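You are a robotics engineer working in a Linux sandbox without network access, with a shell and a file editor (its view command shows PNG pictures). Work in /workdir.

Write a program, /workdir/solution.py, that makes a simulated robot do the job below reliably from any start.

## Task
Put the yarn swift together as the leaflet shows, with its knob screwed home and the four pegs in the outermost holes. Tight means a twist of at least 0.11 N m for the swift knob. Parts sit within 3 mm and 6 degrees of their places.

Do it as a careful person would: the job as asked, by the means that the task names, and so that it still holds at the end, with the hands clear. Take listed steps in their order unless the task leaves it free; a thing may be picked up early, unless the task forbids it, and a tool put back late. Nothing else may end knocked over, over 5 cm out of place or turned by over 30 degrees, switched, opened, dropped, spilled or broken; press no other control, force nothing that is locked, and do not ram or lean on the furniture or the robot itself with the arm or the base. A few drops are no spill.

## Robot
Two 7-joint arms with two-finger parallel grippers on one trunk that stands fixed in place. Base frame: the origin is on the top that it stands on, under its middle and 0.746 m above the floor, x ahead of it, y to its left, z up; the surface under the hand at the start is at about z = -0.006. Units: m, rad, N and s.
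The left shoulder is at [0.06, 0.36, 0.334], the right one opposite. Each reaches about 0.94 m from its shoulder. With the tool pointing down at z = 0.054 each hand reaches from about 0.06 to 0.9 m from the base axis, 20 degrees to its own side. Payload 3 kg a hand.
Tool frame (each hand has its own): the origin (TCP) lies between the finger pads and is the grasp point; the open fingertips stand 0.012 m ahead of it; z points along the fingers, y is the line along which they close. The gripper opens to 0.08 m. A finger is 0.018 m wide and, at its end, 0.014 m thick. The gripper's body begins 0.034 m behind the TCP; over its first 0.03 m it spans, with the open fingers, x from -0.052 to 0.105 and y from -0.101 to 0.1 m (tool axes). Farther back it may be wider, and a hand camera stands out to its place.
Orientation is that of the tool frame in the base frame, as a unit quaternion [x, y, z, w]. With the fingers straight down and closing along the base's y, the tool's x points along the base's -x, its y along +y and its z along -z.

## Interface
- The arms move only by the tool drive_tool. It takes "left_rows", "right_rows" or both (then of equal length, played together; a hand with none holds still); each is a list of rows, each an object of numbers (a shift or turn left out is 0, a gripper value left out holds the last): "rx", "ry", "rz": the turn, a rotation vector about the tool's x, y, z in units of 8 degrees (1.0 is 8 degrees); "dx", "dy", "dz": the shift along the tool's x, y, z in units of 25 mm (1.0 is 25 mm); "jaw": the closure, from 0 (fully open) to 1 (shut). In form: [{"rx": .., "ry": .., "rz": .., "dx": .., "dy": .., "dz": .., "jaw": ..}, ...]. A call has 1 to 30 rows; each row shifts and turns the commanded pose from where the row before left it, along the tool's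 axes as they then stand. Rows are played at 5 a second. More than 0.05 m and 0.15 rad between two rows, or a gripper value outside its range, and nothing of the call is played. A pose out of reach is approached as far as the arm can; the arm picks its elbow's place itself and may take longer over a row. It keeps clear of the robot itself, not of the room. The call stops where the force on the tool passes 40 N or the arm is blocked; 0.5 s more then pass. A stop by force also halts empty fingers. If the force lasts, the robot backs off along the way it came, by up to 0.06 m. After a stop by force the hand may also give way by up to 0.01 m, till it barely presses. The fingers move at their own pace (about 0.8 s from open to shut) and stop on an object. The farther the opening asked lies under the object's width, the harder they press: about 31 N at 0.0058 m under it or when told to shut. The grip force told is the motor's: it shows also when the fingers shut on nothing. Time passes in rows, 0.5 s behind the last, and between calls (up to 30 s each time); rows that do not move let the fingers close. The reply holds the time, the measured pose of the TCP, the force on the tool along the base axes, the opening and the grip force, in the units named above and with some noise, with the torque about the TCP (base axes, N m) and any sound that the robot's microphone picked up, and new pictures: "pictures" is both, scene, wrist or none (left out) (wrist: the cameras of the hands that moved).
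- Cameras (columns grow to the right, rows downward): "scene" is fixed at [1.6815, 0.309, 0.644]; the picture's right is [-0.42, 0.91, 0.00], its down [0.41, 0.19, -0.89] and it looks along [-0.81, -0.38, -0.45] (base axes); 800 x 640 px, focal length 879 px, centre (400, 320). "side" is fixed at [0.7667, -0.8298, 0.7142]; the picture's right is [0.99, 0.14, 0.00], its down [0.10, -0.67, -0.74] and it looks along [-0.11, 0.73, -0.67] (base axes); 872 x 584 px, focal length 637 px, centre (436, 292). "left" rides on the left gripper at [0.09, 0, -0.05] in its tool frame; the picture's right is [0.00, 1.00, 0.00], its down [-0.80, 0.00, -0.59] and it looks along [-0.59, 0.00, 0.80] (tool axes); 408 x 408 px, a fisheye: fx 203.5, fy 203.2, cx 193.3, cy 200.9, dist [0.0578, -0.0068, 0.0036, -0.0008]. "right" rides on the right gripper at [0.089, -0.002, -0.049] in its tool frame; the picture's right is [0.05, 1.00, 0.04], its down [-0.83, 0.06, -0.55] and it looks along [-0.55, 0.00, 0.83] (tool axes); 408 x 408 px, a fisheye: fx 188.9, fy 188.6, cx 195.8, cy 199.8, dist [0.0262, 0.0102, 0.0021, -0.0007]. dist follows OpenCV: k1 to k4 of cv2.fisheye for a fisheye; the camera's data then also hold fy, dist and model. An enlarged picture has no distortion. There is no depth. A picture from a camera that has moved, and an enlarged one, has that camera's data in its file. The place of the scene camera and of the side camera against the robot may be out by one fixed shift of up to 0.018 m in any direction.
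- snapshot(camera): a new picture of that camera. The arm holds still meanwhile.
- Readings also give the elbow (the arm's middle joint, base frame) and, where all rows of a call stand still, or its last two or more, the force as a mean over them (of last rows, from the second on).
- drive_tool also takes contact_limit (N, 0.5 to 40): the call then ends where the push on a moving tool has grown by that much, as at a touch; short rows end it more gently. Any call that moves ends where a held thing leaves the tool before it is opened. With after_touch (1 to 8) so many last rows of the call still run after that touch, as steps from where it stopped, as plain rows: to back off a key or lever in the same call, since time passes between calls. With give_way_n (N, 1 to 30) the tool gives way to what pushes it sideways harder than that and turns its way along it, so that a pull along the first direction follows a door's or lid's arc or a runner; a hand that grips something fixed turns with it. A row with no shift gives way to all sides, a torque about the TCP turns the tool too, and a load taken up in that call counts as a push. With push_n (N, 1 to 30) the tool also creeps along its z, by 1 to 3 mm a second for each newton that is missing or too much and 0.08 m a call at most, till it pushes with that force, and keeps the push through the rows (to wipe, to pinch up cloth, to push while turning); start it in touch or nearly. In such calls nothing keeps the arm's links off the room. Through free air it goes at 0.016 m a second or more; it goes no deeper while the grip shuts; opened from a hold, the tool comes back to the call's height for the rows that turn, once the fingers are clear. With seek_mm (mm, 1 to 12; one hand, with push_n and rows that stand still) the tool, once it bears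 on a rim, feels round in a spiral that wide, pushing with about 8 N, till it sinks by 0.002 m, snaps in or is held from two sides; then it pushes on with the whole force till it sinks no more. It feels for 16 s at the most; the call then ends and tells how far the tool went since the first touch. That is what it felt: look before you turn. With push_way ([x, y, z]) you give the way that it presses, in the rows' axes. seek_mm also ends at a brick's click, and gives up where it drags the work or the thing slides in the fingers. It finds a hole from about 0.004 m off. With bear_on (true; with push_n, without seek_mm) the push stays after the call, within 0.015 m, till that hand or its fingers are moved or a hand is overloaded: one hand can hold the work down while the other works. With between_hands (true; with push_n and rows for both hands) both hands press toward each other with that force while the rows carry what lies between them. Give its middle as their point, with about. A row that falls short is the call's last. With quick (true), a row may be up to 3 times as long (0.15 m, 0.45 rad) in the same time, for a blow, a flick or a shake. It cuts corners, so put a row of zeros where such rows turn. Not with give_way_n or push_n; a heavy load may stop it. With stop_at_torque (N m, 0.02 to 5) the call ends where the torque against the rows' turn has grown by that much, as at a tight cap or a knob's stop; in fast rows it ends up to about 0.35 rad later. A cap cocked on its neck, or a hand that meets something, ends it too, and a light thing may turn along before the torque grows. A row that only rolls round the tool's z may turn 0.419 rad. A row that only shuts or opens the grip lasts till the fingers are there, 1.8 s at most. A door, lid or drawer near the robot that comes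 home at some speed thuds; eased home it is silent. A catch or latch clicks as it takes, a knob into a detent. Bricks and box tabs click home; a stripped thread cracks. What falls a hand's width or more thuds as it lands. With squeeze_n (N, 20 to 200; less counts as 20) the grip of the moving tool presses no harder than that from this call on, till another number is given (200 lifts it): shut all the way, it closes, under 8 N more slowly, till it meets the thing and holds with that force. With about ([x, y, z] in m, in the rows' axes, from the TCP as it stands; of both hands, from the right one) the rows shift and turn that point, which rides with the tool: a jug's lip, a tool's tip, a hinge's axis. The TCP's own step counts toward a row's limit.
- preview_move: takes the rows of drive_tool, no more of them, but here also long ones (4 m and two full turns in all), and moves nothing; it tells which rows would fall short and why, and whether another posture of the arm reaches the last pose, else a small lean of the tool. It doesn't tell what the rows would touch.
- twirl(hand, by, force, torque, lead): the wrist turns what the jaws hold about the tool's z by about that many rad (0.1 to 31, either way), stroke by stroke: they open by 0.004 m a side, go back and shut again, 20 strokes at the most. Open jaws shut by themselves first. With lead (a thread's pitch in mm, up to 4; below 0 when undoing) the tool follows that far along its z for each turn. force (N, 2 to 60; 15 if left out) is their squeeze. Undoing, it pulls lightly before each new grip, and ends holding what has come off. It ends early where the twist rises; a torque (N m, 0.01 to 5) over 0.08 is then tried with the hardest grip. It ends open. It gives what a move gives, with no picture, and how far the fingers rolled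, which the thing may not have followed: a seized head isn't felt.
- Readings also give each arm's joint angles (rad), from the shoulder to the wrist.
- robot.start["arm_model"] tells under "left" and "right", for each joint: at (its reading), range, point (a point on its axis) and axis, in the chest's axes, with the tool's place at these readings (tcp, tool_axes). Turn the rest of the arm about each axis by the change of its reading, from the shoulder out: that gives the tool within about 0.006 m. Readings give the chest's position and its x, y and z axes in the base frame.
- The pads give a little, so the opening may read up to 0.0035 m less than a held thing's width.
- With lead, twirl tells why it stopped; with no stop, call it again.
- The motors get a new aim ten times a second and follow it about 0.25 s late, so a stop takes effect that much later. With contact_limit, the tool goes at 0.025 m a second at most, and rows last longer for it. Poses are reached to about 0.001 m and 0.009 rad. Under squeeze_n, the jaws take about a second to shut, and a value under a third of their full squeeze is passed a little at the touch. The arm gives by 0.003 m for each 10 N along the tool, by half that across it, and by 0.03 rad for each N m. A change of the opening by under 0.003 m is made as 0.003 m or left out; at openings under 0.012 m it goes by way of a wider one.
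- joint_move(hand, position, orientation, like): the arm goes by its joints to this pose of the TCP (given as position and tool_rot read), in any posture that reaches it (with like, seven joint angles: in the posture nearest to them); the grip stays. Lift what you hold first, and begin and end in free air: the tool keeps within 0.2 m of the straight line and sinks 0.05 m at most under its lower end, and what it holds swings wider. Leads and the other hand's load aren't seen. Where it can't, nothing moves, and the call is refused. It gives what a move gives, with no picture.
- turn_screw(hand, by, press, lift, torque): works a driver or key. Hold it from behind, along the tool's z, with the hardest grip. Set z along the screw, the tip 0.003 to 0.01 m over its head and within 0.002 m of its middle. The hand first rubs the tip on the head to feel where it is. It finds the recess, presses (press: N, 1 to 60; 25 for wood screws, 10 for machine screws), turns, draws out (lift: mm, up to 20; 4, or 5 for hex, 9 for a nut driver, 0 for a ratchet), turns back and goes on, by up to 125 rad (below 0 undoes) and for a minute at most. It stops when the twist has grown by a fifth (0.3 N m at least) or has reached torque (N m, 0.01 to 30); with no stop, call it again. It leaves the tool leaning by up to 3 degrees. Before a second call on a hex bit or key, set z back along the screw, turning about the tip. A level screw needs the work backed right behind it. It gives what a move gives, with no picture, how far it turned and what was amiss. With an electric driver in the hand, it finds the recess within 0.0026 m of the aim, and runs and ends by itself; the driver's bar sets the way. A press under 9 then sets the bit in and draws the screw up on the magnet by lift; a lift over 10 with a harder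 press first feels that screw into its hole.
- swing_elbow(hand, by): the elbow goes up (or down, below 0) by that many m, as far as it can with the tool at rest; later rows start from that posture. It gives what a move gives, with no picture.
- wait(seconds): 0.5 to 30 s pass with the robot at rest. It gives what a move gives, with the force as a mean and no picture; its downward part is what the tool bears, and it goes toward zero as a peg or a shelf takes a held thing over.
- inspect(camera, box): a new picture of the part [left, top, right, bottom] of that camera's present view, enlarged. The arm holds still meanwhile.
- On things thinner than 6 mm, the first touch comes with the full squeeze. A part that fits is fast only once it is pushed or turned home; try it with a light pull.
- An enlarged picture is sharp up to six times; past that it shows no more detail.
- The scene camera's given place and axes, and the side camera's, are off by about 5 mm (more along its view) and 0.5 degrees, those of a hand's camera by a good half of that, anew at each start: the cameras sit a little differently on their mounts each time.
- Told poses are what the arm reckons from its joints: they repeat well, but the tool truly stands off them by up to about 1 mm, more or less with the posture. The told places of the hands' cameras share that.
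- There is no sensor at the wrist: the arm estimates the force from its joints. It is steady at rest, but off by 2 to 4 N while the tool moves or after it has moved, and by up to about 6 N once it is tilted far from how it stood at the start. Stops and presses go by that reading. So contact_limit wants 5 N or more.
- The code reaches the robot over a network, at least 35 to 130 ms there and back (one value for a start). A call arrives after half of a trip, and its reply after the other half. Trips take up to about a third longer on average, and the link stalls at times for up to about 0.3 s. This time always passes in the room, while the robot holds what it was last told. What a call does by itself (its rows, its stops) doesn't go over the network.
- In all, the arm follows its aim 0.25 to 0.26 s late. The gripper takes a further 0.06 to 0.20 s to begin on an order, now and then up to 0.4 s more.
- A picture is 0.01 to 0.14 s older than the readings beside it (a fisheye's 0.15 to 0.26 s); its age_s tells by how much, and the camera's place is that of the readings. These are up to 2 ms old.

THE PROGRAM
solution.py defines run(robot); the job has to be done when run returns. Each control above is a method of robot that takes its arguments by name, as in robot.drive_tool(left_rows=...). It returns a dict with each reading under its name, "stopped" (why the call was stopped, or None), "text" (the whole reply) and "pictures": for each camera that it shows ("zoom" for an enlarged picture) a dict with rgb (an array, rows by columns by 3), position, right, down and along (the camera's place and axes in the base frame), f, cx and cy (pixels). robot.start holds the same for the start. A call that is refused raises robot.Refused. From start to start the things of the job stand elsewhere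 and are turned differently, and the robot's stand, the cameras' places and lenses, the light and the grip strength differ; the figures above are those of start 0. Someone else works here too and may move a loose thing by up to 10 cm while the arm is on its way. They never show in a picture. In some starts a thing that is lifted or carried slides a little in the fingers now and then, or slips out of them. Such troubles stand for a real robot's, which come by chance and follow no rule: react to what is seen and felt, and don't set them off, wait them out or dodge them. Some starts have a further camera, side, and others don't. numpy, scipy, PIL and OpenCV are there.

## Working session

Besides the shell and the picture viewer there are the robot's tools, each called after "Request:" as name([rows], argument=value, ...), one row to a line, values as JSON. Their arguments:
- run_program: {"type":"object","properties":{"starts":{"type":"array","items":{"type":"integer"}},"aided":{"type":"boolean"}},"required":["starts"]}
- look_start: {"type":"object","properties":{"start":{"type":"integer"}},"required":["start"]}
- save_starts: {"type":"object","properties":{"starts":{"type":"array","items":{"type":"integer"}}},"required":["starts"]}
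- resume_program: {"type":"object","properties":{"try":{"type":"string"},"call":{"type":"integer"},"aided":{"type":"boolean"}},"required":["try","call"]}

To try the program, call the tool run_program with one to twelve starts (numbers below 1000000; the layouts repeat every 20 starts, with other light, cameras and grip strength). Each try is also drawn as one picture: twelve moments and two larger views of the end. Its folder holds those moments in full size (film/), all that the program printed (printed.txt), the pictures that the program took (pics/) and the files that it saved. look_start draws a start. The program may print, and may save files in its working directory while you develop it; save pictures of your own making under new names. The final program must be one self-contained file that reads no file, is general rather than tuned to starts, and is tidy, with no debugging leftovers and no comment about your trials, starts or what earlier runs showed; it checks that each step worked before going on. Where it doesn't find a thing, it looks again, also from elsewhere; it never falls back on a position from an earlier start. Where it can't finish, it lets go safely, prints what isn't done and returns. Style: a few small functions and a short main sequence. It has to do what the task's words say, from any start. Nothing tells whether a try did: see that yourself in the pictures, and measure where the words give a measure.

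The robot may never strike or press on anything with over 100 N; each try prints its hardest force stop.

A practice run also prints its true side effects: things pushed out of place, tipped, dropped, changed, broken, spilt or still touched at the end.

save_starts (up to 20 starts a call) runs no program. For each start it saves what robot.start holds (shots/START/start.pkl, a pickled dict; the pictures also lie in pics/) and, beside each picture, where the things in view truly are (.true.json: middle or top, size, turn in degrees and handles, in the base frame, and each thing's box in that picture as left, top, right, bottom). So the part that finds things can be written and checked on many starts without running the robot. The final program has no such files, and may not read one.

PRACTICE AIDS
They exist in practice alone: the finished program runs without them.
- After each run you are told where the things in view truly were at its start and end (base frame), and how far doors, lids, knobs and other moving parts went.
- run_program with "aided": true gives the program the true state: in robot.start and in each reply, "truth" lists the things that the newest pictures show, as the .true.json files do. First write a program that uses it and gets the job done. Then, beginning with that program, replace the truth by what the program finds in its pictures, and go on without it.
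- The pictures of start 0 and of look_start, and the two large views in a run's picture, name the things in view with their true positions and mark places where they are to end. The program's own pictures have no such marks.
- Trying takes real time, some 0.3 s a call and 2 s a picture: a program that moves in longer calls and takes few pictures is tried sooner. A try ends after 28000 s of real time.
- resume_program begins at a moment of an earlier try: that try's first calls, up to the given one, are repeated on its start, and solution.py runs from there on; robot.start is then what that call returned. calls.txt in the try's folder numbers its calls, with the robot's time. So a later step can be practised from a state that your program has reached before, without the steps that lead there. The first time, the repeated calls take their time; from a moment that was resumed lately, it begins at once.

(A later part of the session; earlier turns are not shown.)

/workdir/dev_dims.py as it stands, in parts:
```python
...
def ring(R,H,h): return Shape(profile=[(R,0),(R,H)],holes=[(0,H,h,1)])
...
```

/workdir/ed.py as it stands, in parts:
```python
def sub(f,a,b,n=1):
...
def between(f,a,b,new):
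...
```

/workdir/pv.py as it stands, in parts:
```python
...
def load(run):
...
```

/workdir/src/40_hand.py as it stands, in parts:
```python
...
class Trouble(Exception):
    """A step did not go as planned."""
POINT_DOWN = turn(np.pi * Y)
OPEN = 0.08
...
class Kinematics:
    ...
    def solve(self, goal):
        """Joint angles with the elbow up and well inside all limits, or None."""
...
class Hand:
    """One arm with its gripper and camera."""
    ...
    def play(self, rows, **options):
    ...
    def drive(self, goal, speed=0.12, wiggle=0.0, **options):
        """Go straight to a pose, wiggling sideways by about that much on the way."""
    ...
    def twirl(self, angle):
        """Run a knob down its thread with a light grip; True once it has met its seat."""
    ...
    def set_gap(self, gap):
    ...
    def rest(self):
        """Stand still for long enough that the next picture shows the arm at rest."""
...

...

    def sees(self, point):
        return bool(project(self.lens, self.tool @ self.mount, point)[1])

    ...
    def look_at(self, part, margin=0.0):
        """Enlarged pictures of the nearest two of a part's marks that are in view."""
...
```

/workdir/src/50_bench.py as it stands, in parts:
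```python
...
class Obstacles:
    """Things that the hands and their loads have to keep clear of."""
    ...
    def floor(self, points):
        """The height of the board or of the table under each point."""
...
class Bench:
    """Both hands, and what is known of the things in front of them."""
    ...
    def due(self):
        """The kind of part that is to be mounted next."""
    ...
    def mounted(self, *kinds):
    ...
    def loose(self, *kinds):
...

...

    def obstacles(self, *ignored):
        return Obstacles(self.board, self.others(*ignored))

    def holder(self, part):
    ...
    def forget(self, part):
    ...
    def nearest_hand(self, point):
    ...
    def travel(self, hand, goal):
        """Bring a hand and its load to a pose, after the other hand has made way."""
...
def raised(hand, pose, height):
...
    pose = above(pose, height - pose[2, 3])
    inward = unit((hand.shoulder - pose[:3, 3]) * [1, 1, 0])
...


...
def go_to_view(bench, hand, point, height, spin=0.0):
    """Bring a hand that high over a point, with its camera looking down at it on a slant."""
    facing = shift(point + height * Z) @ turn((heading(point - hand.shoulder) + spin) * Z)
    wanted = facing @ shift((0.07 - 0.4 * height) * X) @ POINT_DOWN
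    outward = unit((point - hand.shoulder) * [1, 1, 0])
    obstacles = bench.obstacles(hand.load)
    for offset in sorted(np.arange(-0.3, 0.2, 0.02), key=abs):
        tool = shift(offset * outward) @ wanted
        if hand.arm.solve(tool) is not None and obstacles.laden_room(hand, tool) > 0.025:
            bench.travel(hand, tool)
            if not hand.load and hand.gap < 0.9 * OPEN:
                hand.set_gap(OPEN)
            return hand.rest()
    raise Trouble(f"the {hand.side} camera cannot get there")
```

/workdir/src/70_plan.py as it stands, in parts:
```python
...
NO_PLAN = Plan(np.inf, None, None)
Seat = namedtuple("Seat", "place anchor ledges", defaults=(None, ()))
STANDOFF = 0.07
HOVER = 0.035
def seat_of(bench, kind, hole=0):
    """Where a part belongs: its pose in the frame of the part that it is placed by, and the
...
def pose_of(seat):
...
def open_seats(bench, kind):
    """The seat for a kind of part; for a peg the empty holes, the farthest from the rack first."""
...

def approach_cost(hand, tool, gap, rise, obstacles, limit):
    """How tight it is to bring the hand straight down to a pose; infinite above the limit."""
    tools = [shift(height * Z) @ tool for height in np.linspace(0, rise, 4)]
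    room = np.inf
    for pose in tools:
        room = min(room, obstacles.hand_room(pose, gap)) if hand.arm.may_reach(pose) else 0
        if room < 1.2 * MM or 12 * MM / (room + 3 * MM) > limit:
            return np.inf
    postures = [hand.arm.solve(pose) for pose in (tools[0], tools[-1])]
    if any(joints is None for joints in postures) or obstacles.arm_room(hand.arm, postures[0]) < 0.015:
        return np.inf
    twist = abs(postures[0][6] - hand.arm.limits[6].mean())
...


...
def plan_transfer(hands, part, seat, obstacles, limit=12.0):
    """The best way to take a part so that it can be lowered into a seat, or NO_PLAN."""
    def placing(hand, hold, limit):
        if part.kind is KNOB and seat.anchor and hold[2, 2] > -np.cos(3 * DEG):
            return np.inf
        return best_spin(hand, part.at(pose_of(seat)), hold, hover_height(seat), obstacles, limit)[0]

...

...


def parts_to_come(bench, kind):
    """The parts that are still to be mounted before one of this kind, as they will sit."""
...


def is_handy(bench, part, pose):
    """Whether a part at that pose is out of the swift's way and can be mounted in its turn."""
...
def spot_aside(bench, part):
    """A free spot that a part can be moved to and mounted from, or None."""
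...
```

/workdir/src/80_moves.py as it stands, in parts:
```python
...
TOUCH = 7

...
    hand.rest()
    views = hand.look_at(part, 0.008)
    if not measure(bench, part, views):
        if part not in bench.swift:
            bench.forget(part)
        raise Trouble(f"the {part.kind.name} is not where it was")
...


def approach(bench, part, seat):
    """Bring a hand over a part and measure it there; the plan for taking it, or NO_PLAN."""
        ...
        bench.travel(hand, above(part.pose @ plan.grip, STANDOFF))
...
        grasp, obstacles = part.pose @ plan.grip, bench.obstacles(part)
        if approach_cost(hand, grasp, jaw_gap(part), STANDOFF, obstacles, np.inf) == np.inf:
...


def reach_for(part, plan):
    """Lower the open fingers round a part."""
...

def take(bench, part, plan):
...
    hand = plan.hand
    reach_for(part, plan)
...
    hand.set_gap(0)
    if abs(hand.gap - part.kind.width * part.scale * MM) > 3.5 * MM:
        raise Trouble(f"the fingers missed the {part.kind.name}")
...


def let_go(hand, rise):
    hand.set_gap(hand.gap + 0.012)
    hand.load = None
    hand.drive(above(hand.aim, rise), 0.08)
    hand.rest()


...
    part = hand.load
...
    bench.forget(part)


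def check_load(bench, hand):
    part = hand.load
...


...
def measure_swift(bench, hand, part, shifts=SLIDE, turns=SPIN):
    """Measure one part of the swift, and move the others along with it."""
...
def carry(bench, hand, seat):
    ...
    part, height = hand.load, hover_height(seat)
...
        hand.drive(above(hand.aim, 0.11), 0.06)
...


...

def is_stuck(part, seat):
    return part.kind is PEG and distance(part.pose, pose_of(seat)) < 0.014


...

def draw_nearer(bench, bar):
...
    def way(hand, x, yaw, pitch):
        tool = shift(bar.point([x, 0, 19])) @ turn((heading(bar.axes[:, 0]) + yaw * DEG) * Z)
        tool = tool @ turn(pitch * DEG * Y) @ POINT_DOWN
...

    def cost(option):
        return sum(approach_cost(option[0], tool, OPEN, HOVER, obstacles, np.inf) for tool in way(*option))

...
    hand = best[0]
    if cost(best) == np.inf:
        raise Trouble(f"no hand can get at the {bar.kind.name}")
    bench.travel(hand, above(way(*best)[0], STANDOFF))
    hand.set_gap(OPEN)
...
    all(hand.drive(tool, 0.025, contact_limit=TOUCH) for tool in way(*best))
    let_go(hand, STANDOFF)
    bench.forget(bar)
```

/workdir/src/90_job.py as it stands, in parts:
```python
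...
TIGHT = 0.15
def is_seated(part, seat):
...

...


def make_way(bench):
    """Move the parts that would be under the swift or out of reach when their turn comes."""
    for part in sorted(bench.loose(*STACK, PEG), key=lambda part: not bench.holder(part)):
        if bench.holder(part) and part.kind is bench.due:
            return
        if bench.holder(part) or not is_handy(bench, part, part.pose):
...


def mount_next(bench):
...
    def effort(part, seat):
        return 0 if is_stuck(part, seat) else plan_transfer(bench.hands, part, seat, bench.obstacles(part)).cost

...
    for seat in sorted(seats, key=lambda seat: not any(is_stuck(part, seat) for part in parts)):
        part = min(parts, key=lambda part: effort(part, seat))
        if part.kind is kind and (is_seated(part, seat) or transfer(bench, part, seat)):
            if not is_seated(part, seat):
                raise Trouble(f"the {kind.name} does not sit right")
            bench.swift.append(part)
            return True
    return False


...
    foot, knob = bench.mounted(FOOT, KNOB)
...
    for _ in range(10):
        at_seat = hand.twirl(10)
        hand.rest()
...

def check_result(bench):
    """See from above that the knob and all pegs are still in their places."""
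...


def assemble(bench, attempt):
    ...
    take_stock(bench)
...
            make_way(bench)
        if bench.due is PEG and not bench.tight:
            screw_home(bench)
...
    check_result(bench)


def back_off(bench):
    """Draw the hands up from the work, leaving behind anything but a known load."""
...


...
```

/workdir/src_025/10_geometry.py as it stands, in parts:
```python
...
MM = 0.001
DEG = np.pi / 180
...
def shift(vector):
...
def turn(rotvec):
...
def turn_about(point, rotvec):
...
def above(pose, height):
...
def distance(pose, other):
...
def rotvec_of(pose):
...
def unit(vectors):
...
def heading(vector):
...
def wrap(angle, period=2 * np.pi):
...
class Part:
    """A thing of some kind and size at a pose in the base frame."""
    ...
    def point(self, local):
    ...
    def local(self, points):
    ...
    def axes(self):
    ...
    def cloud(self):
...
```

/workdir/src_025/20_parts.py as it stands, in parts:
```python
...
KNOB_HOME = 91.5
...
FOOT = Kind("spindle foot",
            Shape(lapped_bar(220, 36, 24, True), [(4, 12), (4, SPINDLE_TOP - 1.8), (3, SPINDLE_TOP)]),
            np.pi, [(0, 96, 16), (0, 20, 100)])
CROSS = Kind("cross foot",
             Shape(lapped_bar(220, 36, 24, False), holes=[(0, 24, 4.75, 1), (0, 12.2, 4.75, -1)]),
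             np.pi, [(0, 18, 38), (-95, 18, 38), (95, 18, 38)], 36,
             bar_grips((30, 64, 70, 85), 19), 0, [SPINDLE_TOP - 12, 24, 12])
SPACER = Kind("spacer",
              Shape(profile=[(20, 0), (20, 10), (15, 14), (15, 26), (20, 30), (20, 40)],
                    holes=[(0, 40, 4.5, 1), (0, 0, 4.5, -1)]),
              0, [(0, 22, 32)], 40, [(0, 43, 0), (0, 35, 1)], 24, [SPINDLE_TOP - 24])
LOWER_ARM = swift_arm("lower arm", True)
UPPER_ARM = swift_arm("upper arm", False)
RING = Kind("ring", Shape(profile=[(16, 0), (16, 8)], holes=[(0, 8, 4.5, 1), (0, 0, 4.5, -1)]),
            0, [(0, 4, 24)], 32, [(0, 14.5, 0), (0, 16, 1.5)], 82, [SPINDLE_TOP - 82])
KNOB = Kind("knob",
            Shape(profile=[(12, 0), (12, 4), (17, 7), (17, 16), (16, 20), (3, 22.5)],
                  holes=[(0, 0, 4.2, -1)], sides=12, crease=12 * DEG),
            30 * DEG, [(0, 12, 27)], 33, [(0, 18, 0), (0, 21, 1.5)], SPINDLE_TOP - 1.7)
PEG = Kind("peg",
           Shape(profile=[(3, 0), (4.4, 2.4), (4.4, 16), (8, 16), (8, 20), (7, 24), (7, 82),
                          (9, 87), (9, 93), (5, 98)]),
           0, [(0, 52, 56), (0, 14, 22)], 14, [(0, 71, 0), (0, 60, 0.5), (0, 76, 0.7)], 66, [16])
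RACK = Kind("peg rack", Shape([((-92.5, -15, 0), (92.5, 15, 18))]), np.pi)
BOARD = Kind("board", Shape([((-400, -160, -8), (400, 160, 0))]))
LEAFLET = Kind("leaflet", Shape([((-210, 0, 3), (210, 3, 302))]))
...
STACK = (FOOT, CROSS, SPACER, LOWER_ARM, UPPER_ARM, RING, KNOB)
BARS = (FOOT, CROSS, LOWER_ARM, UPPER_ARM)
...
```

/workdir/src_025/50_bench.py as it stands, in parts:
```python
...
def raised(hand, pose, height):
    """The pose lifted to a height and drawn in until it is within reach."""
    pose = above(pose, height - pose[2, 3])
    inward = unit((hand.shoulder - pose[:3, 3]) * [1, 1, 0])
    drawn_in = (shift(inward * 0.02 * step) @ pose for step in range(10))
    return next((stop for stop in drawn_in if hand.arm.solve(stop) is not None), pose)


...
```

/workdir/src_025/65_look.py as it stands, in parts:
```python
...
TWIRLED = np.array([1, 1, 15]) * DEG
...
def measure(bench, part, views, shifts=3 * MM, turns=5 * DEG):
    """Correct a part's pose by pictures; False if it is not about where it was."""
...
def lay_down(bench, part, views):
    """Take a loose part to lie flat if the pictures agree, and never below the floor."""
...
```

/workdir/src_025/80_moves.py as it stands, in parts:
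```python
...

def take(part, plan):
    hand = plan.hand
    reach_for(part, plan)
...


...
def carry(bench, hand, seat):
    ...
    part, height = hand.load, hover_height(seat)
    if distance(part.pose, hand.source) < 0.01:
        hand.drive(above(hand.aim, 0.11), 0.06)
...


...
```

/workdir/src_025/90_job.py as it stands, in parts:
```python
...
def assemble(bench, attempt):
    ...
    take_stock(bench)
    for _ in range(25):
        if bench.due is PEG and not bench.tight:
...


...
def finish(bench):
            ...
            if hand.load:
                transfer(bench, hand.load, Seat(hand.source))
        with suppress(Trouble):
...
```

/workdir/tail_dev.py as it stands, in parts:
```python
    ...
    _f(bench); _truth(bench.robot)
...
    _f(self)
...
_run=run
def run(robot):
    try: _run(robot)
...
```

```bash
cd /workdir && cp -r src src_025 && cat > e1.py <<'E'
from ed import *
sub('src/50_bench.py','''    """The pose lifted to a height and drawn in until it is within reach."""
    pose = above(pose, height - pose[2, 3])
    inward = unit((hand.shoulder - pose[:3, 3]) * [1, 1, 0])
    drawn_in = (shift(inward * 0.02 * step) @ pose for step in range(10))
    return next((stop for stop in drawn_in if hand.arm.solve(stop) is not None), pose)
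''','''    """The pose lifted to a height, and drawn in or turned until it is within reach."""
    pose = above(pose, height - pose[2, 3])
    inward = unit((hand.shoulder - pose[:3, 3]) * [1, 1, 0])
    stops = (shift(inward * 0.02 * step) @ pose @ turn(spin * Z)
             for step in range(10) for spin in (0, 0.2, -0.2))
    return next((stop for stop in stops if hand.arm.solve(stop) is not None), pose)
''')
sub('src/40_hand.py','''    def sees(self, point):''','''    def twist(self):
        """The torque on the tool about the vertical, as a mean of several readings."""
        return np.mean([self.robot.wait(seconds=0.5)[f"{self.side}_moment"][2] for _ in range(3)])

    def sees(self, point):''')
f='src/80_moves.py'
sub(f,'''def approach(bench, part, seat):''','''def confirm(bench, hand, part):
    """Measure a part from where the hand is; the pictures. A loose part that is gone is forgotten."""
    hand.rest()
    views = hand.look_at(part, 0.008)
    if not measure(bench, part, views):
        if part not in bench.swift:
            bench.forget(part)
        raise Trouble(f"the {part.kind.name} is not where it was")
    return views


def approach(bench, part, seat):''')
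between(f,'''        hand.rest()
        views = hand.look_at(part, 0.008)
        if not measure(bench, part, views):
            if part not in''','''        grasp, obstacles = part.pose @ plan.grip''','''        lay_down(bench, part, confirm(bench, hand, part))
''')
between(f,'def take(part, plan):','def check_load','''def take(bench, part, plan):
    """Grip a part, once the camera has seen that it is still between the fingers."""
    hand = plan.hand
    reach_for(part, plan)
    confirm(bench, hand, part)
    hand.set_gap(0)
    if abs(hand.gap - part.kind.width * part.scale * MM) > 3.5 * MM:
        raise Trouble(f"the fingers missed the {part.kind.name}")
    hand.load, hand.grip, hand.source = part, plan.grip, hand.aim


def let_go(hand, rise):
    hand.set_gap(hand.gap + 0.012)
    hand.load = None
    hand.drive(above(hand.aim, rise), 0.08)
    hand.rest()


def put_back(bench, hand):
    """Set the load down by touch where it was taken from."""
    part = hand.load
    bench.travel(hand, above(hand.source, 0.11))
    hand.drive(hand.source, 0.02, contact_limit=TOUCH)
    let_go(hand, 0.11)
    bench.forget(part)


''')
sub(f,'''        if not measure(bench, part, views):
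            raise Trouble(f"the {part.kind.name} sits badly in the fingers")''','''        if not measure(bench, part, views):
            put_back(bench, hand)
            raise Trouble(f"the {part.kind.name} sat badly in the fingers")''')
between(f,'''def let_go(hand, rise):
    hand.set_gap(hand.gap + 0.012)
    hand.load = None
    hand.drive(above(hand.aim, rise), 0.08)
    hand.rest()


def is_stuck''','def is_stuck','')
sub(f,'if distance(part.pose, hand.source) < 0.01:','if distance(hand.aim, hand.source) < 0.01:')
sub(f,'        take(part, plan)\n','        take(bench, part, plan)\n')
between(f,'def draw_nearer(bench, bar):',None,'''def draw_nearer(bench, bar):
    """Hook an open finger behind a bar that lies too far off, near one end, and pull it in."""
    def way(hand, x, yaw, pitch):
        tool = shift(bar.point([x, 0, 19])) @ turn((heading(bar.axes[:, 0]) + yaw * DEG) * Z)
        tool = tool @ turn(pitch * DEG * Y) @ POINT_DOWN
        inward = np.sign(bar.local(hand.shoulder)[1]) * bar.axes[:, 1] * [1, 1, 0]
        return tool, shift(0.045 * inward) @ tool

    def cost(option):
        return sum(approach_cost(option[0], tool, OPEN, HOVER, obstacles, np.inf) for tool in way(*option))

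    end, obstacles = bar.shape.bounds[1, 0] - 48, bench.obstacles(bar)
    best = min(itertools.product(bench.hands, (-end, end), (-140, -40, 40, 140), range(-45, 46, 5)), key=cost)
    hand = best[0]
    if cost(best) == np.inf:
        raise Trouble(f"no hand can get at the {bar.kind.name}")
    bench.travel(hand, above(way(*best)[0], STANDOFF))
    hand.set_gap(OPEN)
    lay_down(bench, bar, confirm(bench, hand, bar))
    all(hand.drive(tool, 0.025, contact_limit=TOUCH) for tool in way(*best))
    let_go(hand, STANDOFF)
    bench.forget(bar)
''')
f='src/70_plan.py'
sub(f,'''def parts_to_come(bench, kind):''','''def is_out_of_reach(bench, part):
    return plan_transfer(bench.hands, part, Seat(part.pose), Obstacles(bench.board, []), 8.0) is NO_PLAN


def parts_to_come(bench, kind):''')
f='src/90_job.py'
between(f,'def make_way(bench):','def check_result','''def move_aside(bench, part):
    """Move a part to a spot that it can be mounted from; False if no hand can."""
    if part.kind in BARS and not bench.holder(part) and is_out_of_reach(bench, part):
        draw_nearer(bench, part)
        raise Trouble(f"the {part.kind.name} had to be drawn nearer")
    spot = spot_aside(bench, part)
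    return bool(spot) and transfer(bench, part, spot)


def make_way(bench):
    """Move the parts that would be under the swift or out of reach when their turn comes."""
    for part in sorted(bench.loose(*STACK, PEG), key=lambda part: not bench.holder(part)):
        if bench.holder(part) and part.kind is bench.due:
            return
        if bench.holder(part) or not is_handy(bench, part, part.pose):
            move_aside(bench, part)


def mount_next(bench):
    """Put a part of the kind that is due into its seat; False if no hand can."""
    def effort(part, seat):
        return 0 if is_stuck(part, seat) else plan_transfer(bench.hands, part, seat, bench.obstacles(part)).cost

    kind, seats, parts = bench.due, open_seats(bench, bench.due), bench.next_parts()
    for seat in sorted(seats, key=lambda seat: not any(is_stuck(part, seat) for part in parts)):
        part = min(parts, key=lambda part: effort(part, seat))
        if part.kind is kind and (is_seated(part, seat) or transfer(bench, part, seat)):
            if not is_seated(part, seat):
                raise Trouble(f"the {kind.name} does not sit right")
            bench.swift.append(part)
            return True
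    return False


def run_down(bench, hand):
    """Twirl the knob down its thread until it is felt and seen to bear on the ring."""
    foot, knob = bench.mounted(FOOT, KNOB)
    grasp = shift(-knob.centre) @ hand.aim
    for _ in range(10):
        at_seat = hand.twirl(10)
        hand.rest()
        if not measure_swift(bench, hand, knob, 2 * MM, TWIRLED):
            raise Trouble("the knob is not where it was")
        wound = rotvec_of(inv(grasp) @ hand.aim)[2]
        hand.drive(shift(knob.centre) @ grasp @ turn(wrap(wound, KNOB.period) * Z))
        if at_seat and foot.local(knob.pose[:3, 3])[2] < KNOB_HOME + 2:
            return
    raise Trouble("the knob does not run down its thread")


def twist_knob(hand):
    """Turn the knob on a little, bearing down so that the feet stay; the twist that it took."""
    hand.set_gap(0)
    hand.play([{}] * 6 + [{"rz": 0.5 / 8}] * 10, push_n=5)
    loaded = hand.twist()
    hand.set_gap(hand.gap + 0.012)
    hand.aim = hand.tool
    return loaded - hand.twist()


def screw_home(bench):
    """Run the knob down, then tighten it until the twist has twice read high enough."""
    foot, knob = bench.mounted(FOOT, KNOB)
    plan = approach(bench, knob, seat_of(bench, KNOB))
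    if plan is NO_PLAN:
        raise Trouble("the knob cannot be reached")
    reach_for(knob, plan)
    run_down(bench, plan.hand)
    twists = []
    while sum(twist >= TIGHT for twist in twists) < 2:
        if len(twists) == 20:
            raise Trouble("the knob does not get tight")
        twists.append(twist_knob(plan.hand))
    bench.tight = True
    let_go(plan.hand, STANDOFF)
    measure_swift(bench, plan.hand, foot)


''')
between(f,'    for _ in range(25):','def back_off','''    while bench.loose(bench.due):
        if bench.due in BARS:
            make_way(bench)
        if bench.due is PEG and not bench.tight:
            screw_home(bench)
        if not (mount_next(bench) or move_aside(bench, bench.next_parts()[0]) and mount_next(bench)):
            raise Trouble(f"no hand can bring the {bench.due.name} to its place")
    check_result(bench)


''')
sub(f,'transfer(bench, hand.load, Seat(hand.source))','put_back(bench, hand)')
sub('src/50_bench.py','''    def obstacles(self, *ignored):''','''    def next_parts(self):
        """What is held, or else the loose parts of the kind that is due."""
        return [hand.load for hand in self.hands if hand.load] or self.loose(self.due)

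    def obstacles(self, *ignored):''')
sub('tail_dev.py','_run=run\n','''def rest(self,_f=Hand.rest):
    _f(self)
    if self.reply['time_s']>2400: raise RuntimeError('too long')
Hand.rest=rest
_run=run
''')
E
python e1.py && cat > t12.py <<'E'
from lib import *
import lib
L=pickle.load(open('layouts.pkl','rb'))
K={k.name:k for k in (FOOT,CROSS,SPACER,LOWER_ARM,UPPER_ARM,RING,KNOB,PEG,RACK,BOARD,LEAFLET)}
class R: pass
def bench_of(s):
    r=R(); r.start=pickle.load(open(f'shots/{s}/start.pkl','rb')); b=Bench(r)
    P=[Part(K[n],p.copy(),sc) for n,p,sc in L[s]]; b.board=P[0]; b.things=P[1:]; b.swift=[p for p in P if p.kind is FOOT]
    b.board.pose[2,3]=b.swift[0].pose[2,3]
    for p in b.things[2:]: p.pose=shift((b.obstacles().floor(p.cloud)-p.cloud[:,2]).max(initial=0)*Z)@p.pose
    return b
out=[]
def transfer(b,part,seat):
    plan=plan_transfer(b.hands,part,seat,b.obstacles(part))
    if plan is NO_PLAN: out.append(part.kind.name[:2]+' NONE'); return False
    g=plan.grip; pitch=np.arccos(-g[2,2].clip(-1,1))/DEG
    out.append(f"{part.kind.name[:2] if seat.anchor else '>'+part.kind.name[:2].upper()} {plan.hand.side[0]}{plan.cost:.1f}"+(f" x{abs(g[0,3])/MM:.0f}" if part.kind in BARS else '')+(f" p{pitch:.0f}" if pitch>1 else ''))
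    part.pose=pose_of(seat); return True
def fake_draw(b,bar):
    h=b.nearest_hand(bar.centre); sx=np.sign(bar.local(h.shoulder)[0]); sy=np.sign(bar.local(h.shoulder)[1])
    bar.pose=turn_about(bar.point([-86*sx,0,0]),sx*sy*0.042/0.2*Z)@bar.pose; out.append('DRAW')
if __name__=='__main__':
  lib.transfer=transfer; lib.take_stock=lib.check_result=lambda b:None; lib.screw_home=lambda b:setattr(b,'tight',True); lib.draw_nearer=fake_draw
  for s in map(int,sys.argv[1:]):
    b=bench_of(s); out.clear(); t=time.time()
    for a in range(4):
        try: assemble(b,a); break
        except Trouble as e: out.append(str(e))
    print(s,'|'.join(out),round(time.time()-t),flush=True)
E
(python t12.py 0 1 2 3 4 5 6 7 8 9 > o1.txt 2>&1 & python t12.py 10 11 12 13 14 15 16 17 18 19 > o2.txt 2>&1; wait); cat o1.txt o2.txt
```

```text
0 >KN r1.9 p15|cr l2.3 x83|sp r2.6 p15|lo r2.1 x49|up r3.4 x49 p15|ri r3.6|kn r2.6|pe l1.2|pe r1.2|pe l1.1|pe l0.9 33
1 DRAW|the upper arm had to be drawn nearer|>KN r1.8 p15|cr r2.5 x63 p15|sp r2.9 p15|lo r1.5 x49|up l5.7 x128 p30|ri r2.9|kn r1.2|pe r1.3|pe r1.8 p15|pe l1.1|pe l0.9 30
2 >KN r1.4|cr l2.1 x68|sp r2.9 p15|lo r1.7 x49|up r2.3 x49 p15|ri r4.0 p30|kn r1.3|pe l1.3|pe r1.2|pe l0.9|pe l0.8 30
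3 >KN r1.4|cr l2.4 x69|sp r2.9 p15|lo r1.7 x49 p15|up l1.7 x49|ri r4.7 p15|kn r1.8|pe l1.3|pe r1.1|pe r1.3 p15|pe l0.9 39
4 >KN r3.4 p15|cr l2.4 x67|sp r2.5|lo r1.9 x48 p15|up r3.0 x86 p15|ri r3.0|kn r1.3|pe l1.1|pe r1.3 p15|pe l1.2|pe l0.8 27
5 >UP r2.3 x50 p15|>KN l1.5 p15|cr r2.8 x64|sp r2.9 p30|lo r1.9 x50 p15|up l1.6 x50|ri r3.8 p15|kn l3.6|pe l1.2|pe r1.5 p15|pe l1.1|pe l0.8 29
6 >KN r1.4|cr l2.2 x68|sp r2.9 p15|lo r1.5 x49|up r2.4 x49 p15|ri r3.9 p30|kn r1.6|pe r1.3|pe r1.3 p15|pe l1.2 p15|pe l1.0 29
7 >KN l1.5|cr r3.8 x85 p15|sp r3.0 p15|lo r1.7 x50|up r2.9 x50 p15|ri r3.7 p15|kn l2.8|pe l1.1|pe r1.3|pe l1.2|pe l0.8 29
8 cr l2.5 x69|sp l2.8|lo r1.7 x49|up l2.6 x49 p15|ri l2.9|kn l1.4|pe l1.2|pe r1.3 p15|pe l1.3 p15|pe l0.9 35
9 >UP r4.8 x47 p15|>KN l1.5|cr l2.4 x80|sp l2.6|lo r3.0 x47|up r2.5 x30|ri r4.9 p15|kn l2.8|pe l1.2|pe r1.3|pe l1.3|pe l0.8 35
10 >UP r4.3 x30 p15|>KN r1.8 p15|cr l2.3 x81|sp r2.7 p15|lo r1.6 x47|up l1.7 x47|ri r4.1 p30|kn r1.5|pe l1.3|pe r1.2|pe l0.9|pe l0.9 37
11 >UP r4.5 x65 p15|>KN r1.4 p15|cr l4.4 x59|sp r2.3|lo r2.0 x46|up r1.9 x46|ri l6.5|kn l1.2|pe r1.2|pe r1.4 p15|pe l1.1|pe l0.9 34
12 cr l2.9 x66|sp l2.6 p15|lo r1.7 x47|up r2.3 x47 p15|ri r3.0|kn r5.3|pe l1.2|pe r1.3|pe l1.2|pe l0.9 32
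13 >UP l6.3 x124 p15|>KN r1.6 p15|cr r4.0 x81 p15|sp l2.4|lo r1.7 x48|up l4.0 x86|ri r3.1|kn l1.2|pe l1.2|pe l1.2 p15|pe l1.3|pe l0.9 37
14 >LO r1.4 x30|>UP r3.4 x46|>KN l2.1|cr r3.9 x79 p15|sp l2.2|lo r2.9 x46|up r1.9 x46|ri r4.9 p15|kn l3.0|pe l1.3|pe r1.3|pe l1.0|pe l0.9 38
15 >UP r4.2 x87 p15|>KN r1.5 p15|cr l2.5 x68|sp r2.8 p15|lo r1.7 x49|up l2.9 x68|ri l3.0|kn r1.9|pe l1.3|pe r1.3|pe l1.2|pe l0.9 32
16 cr l2.4 x67|sp r2.6 p15|lo r1.7 x48|up r3.5 x67|ri r4.0 p30|kn r1.7|pe r1.2|pe r1.3 p15|pe l1.2|pe l0.9 33
17 >UP r2.0 x65|cr r4.3 x79|sp r2.4|lo l2.1 x65|up r1.8 x47|ri l3.1 23
18 cr l2.4 x81|sp r2.6 p15|lo r2.1 x66|up r2.3 x47 p15|ri r4.7 p15|kn r3.7|pe r1.3|pe r1.2|pe l1.3 p15|pe l1.0 29
19 >KN r1.3|cr l2.4 x80|sp r2.4 p15|lo l1.9 x66 p15|up r2.5 x30|ri r3.2|kn r2.9|pe l1.3 p15|pe r1.3|pe l0.9|pe l0.9 34
```

```bash
cd /workdir && cat > e2.py <<'E'
from ed import *
sub('src/90_job.py','    while bench.loose(bench.due):','    while len(bench.mounted(PEG)) < 4:')
sub('src/70_plan.py','''        if part.kind is KNOB and seat.anchor and hold[2, 2] > -np.cos(3 * DEG):
            return np.inf
''','''        if seat.anchor and not suits_mounting(part, hold):
            return np.inf
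''')
sub('src/70_plan.py','''def approach_cost(''','''def suits_mounting(part, hold):
    """The knob has to be held along its axis, and a bar not too far from its middle."""
    return hold[2, 2] < -np.cos(3 * DEG) if part.kind is KNOB else abs(hold[0, 3]) < 0.11


def approach_cost(''')
E
python e2.py && python t12.py 1 && python build.py tail_log.py tail_dev.py
```

```text
1 DRAW|the upper arm had to be drawn nearer|>UP l7.3 x128 p30|>KN r2.0 p15|cr r3.3 x63 p15|sp r2.9 p15|lo r1.5 x49|up r1.9 x49|ri r3.0|kn r1.1|pe r1.3|pe r1.8 p15|pe l1.1|pe l0.9 31
1775 lines
```

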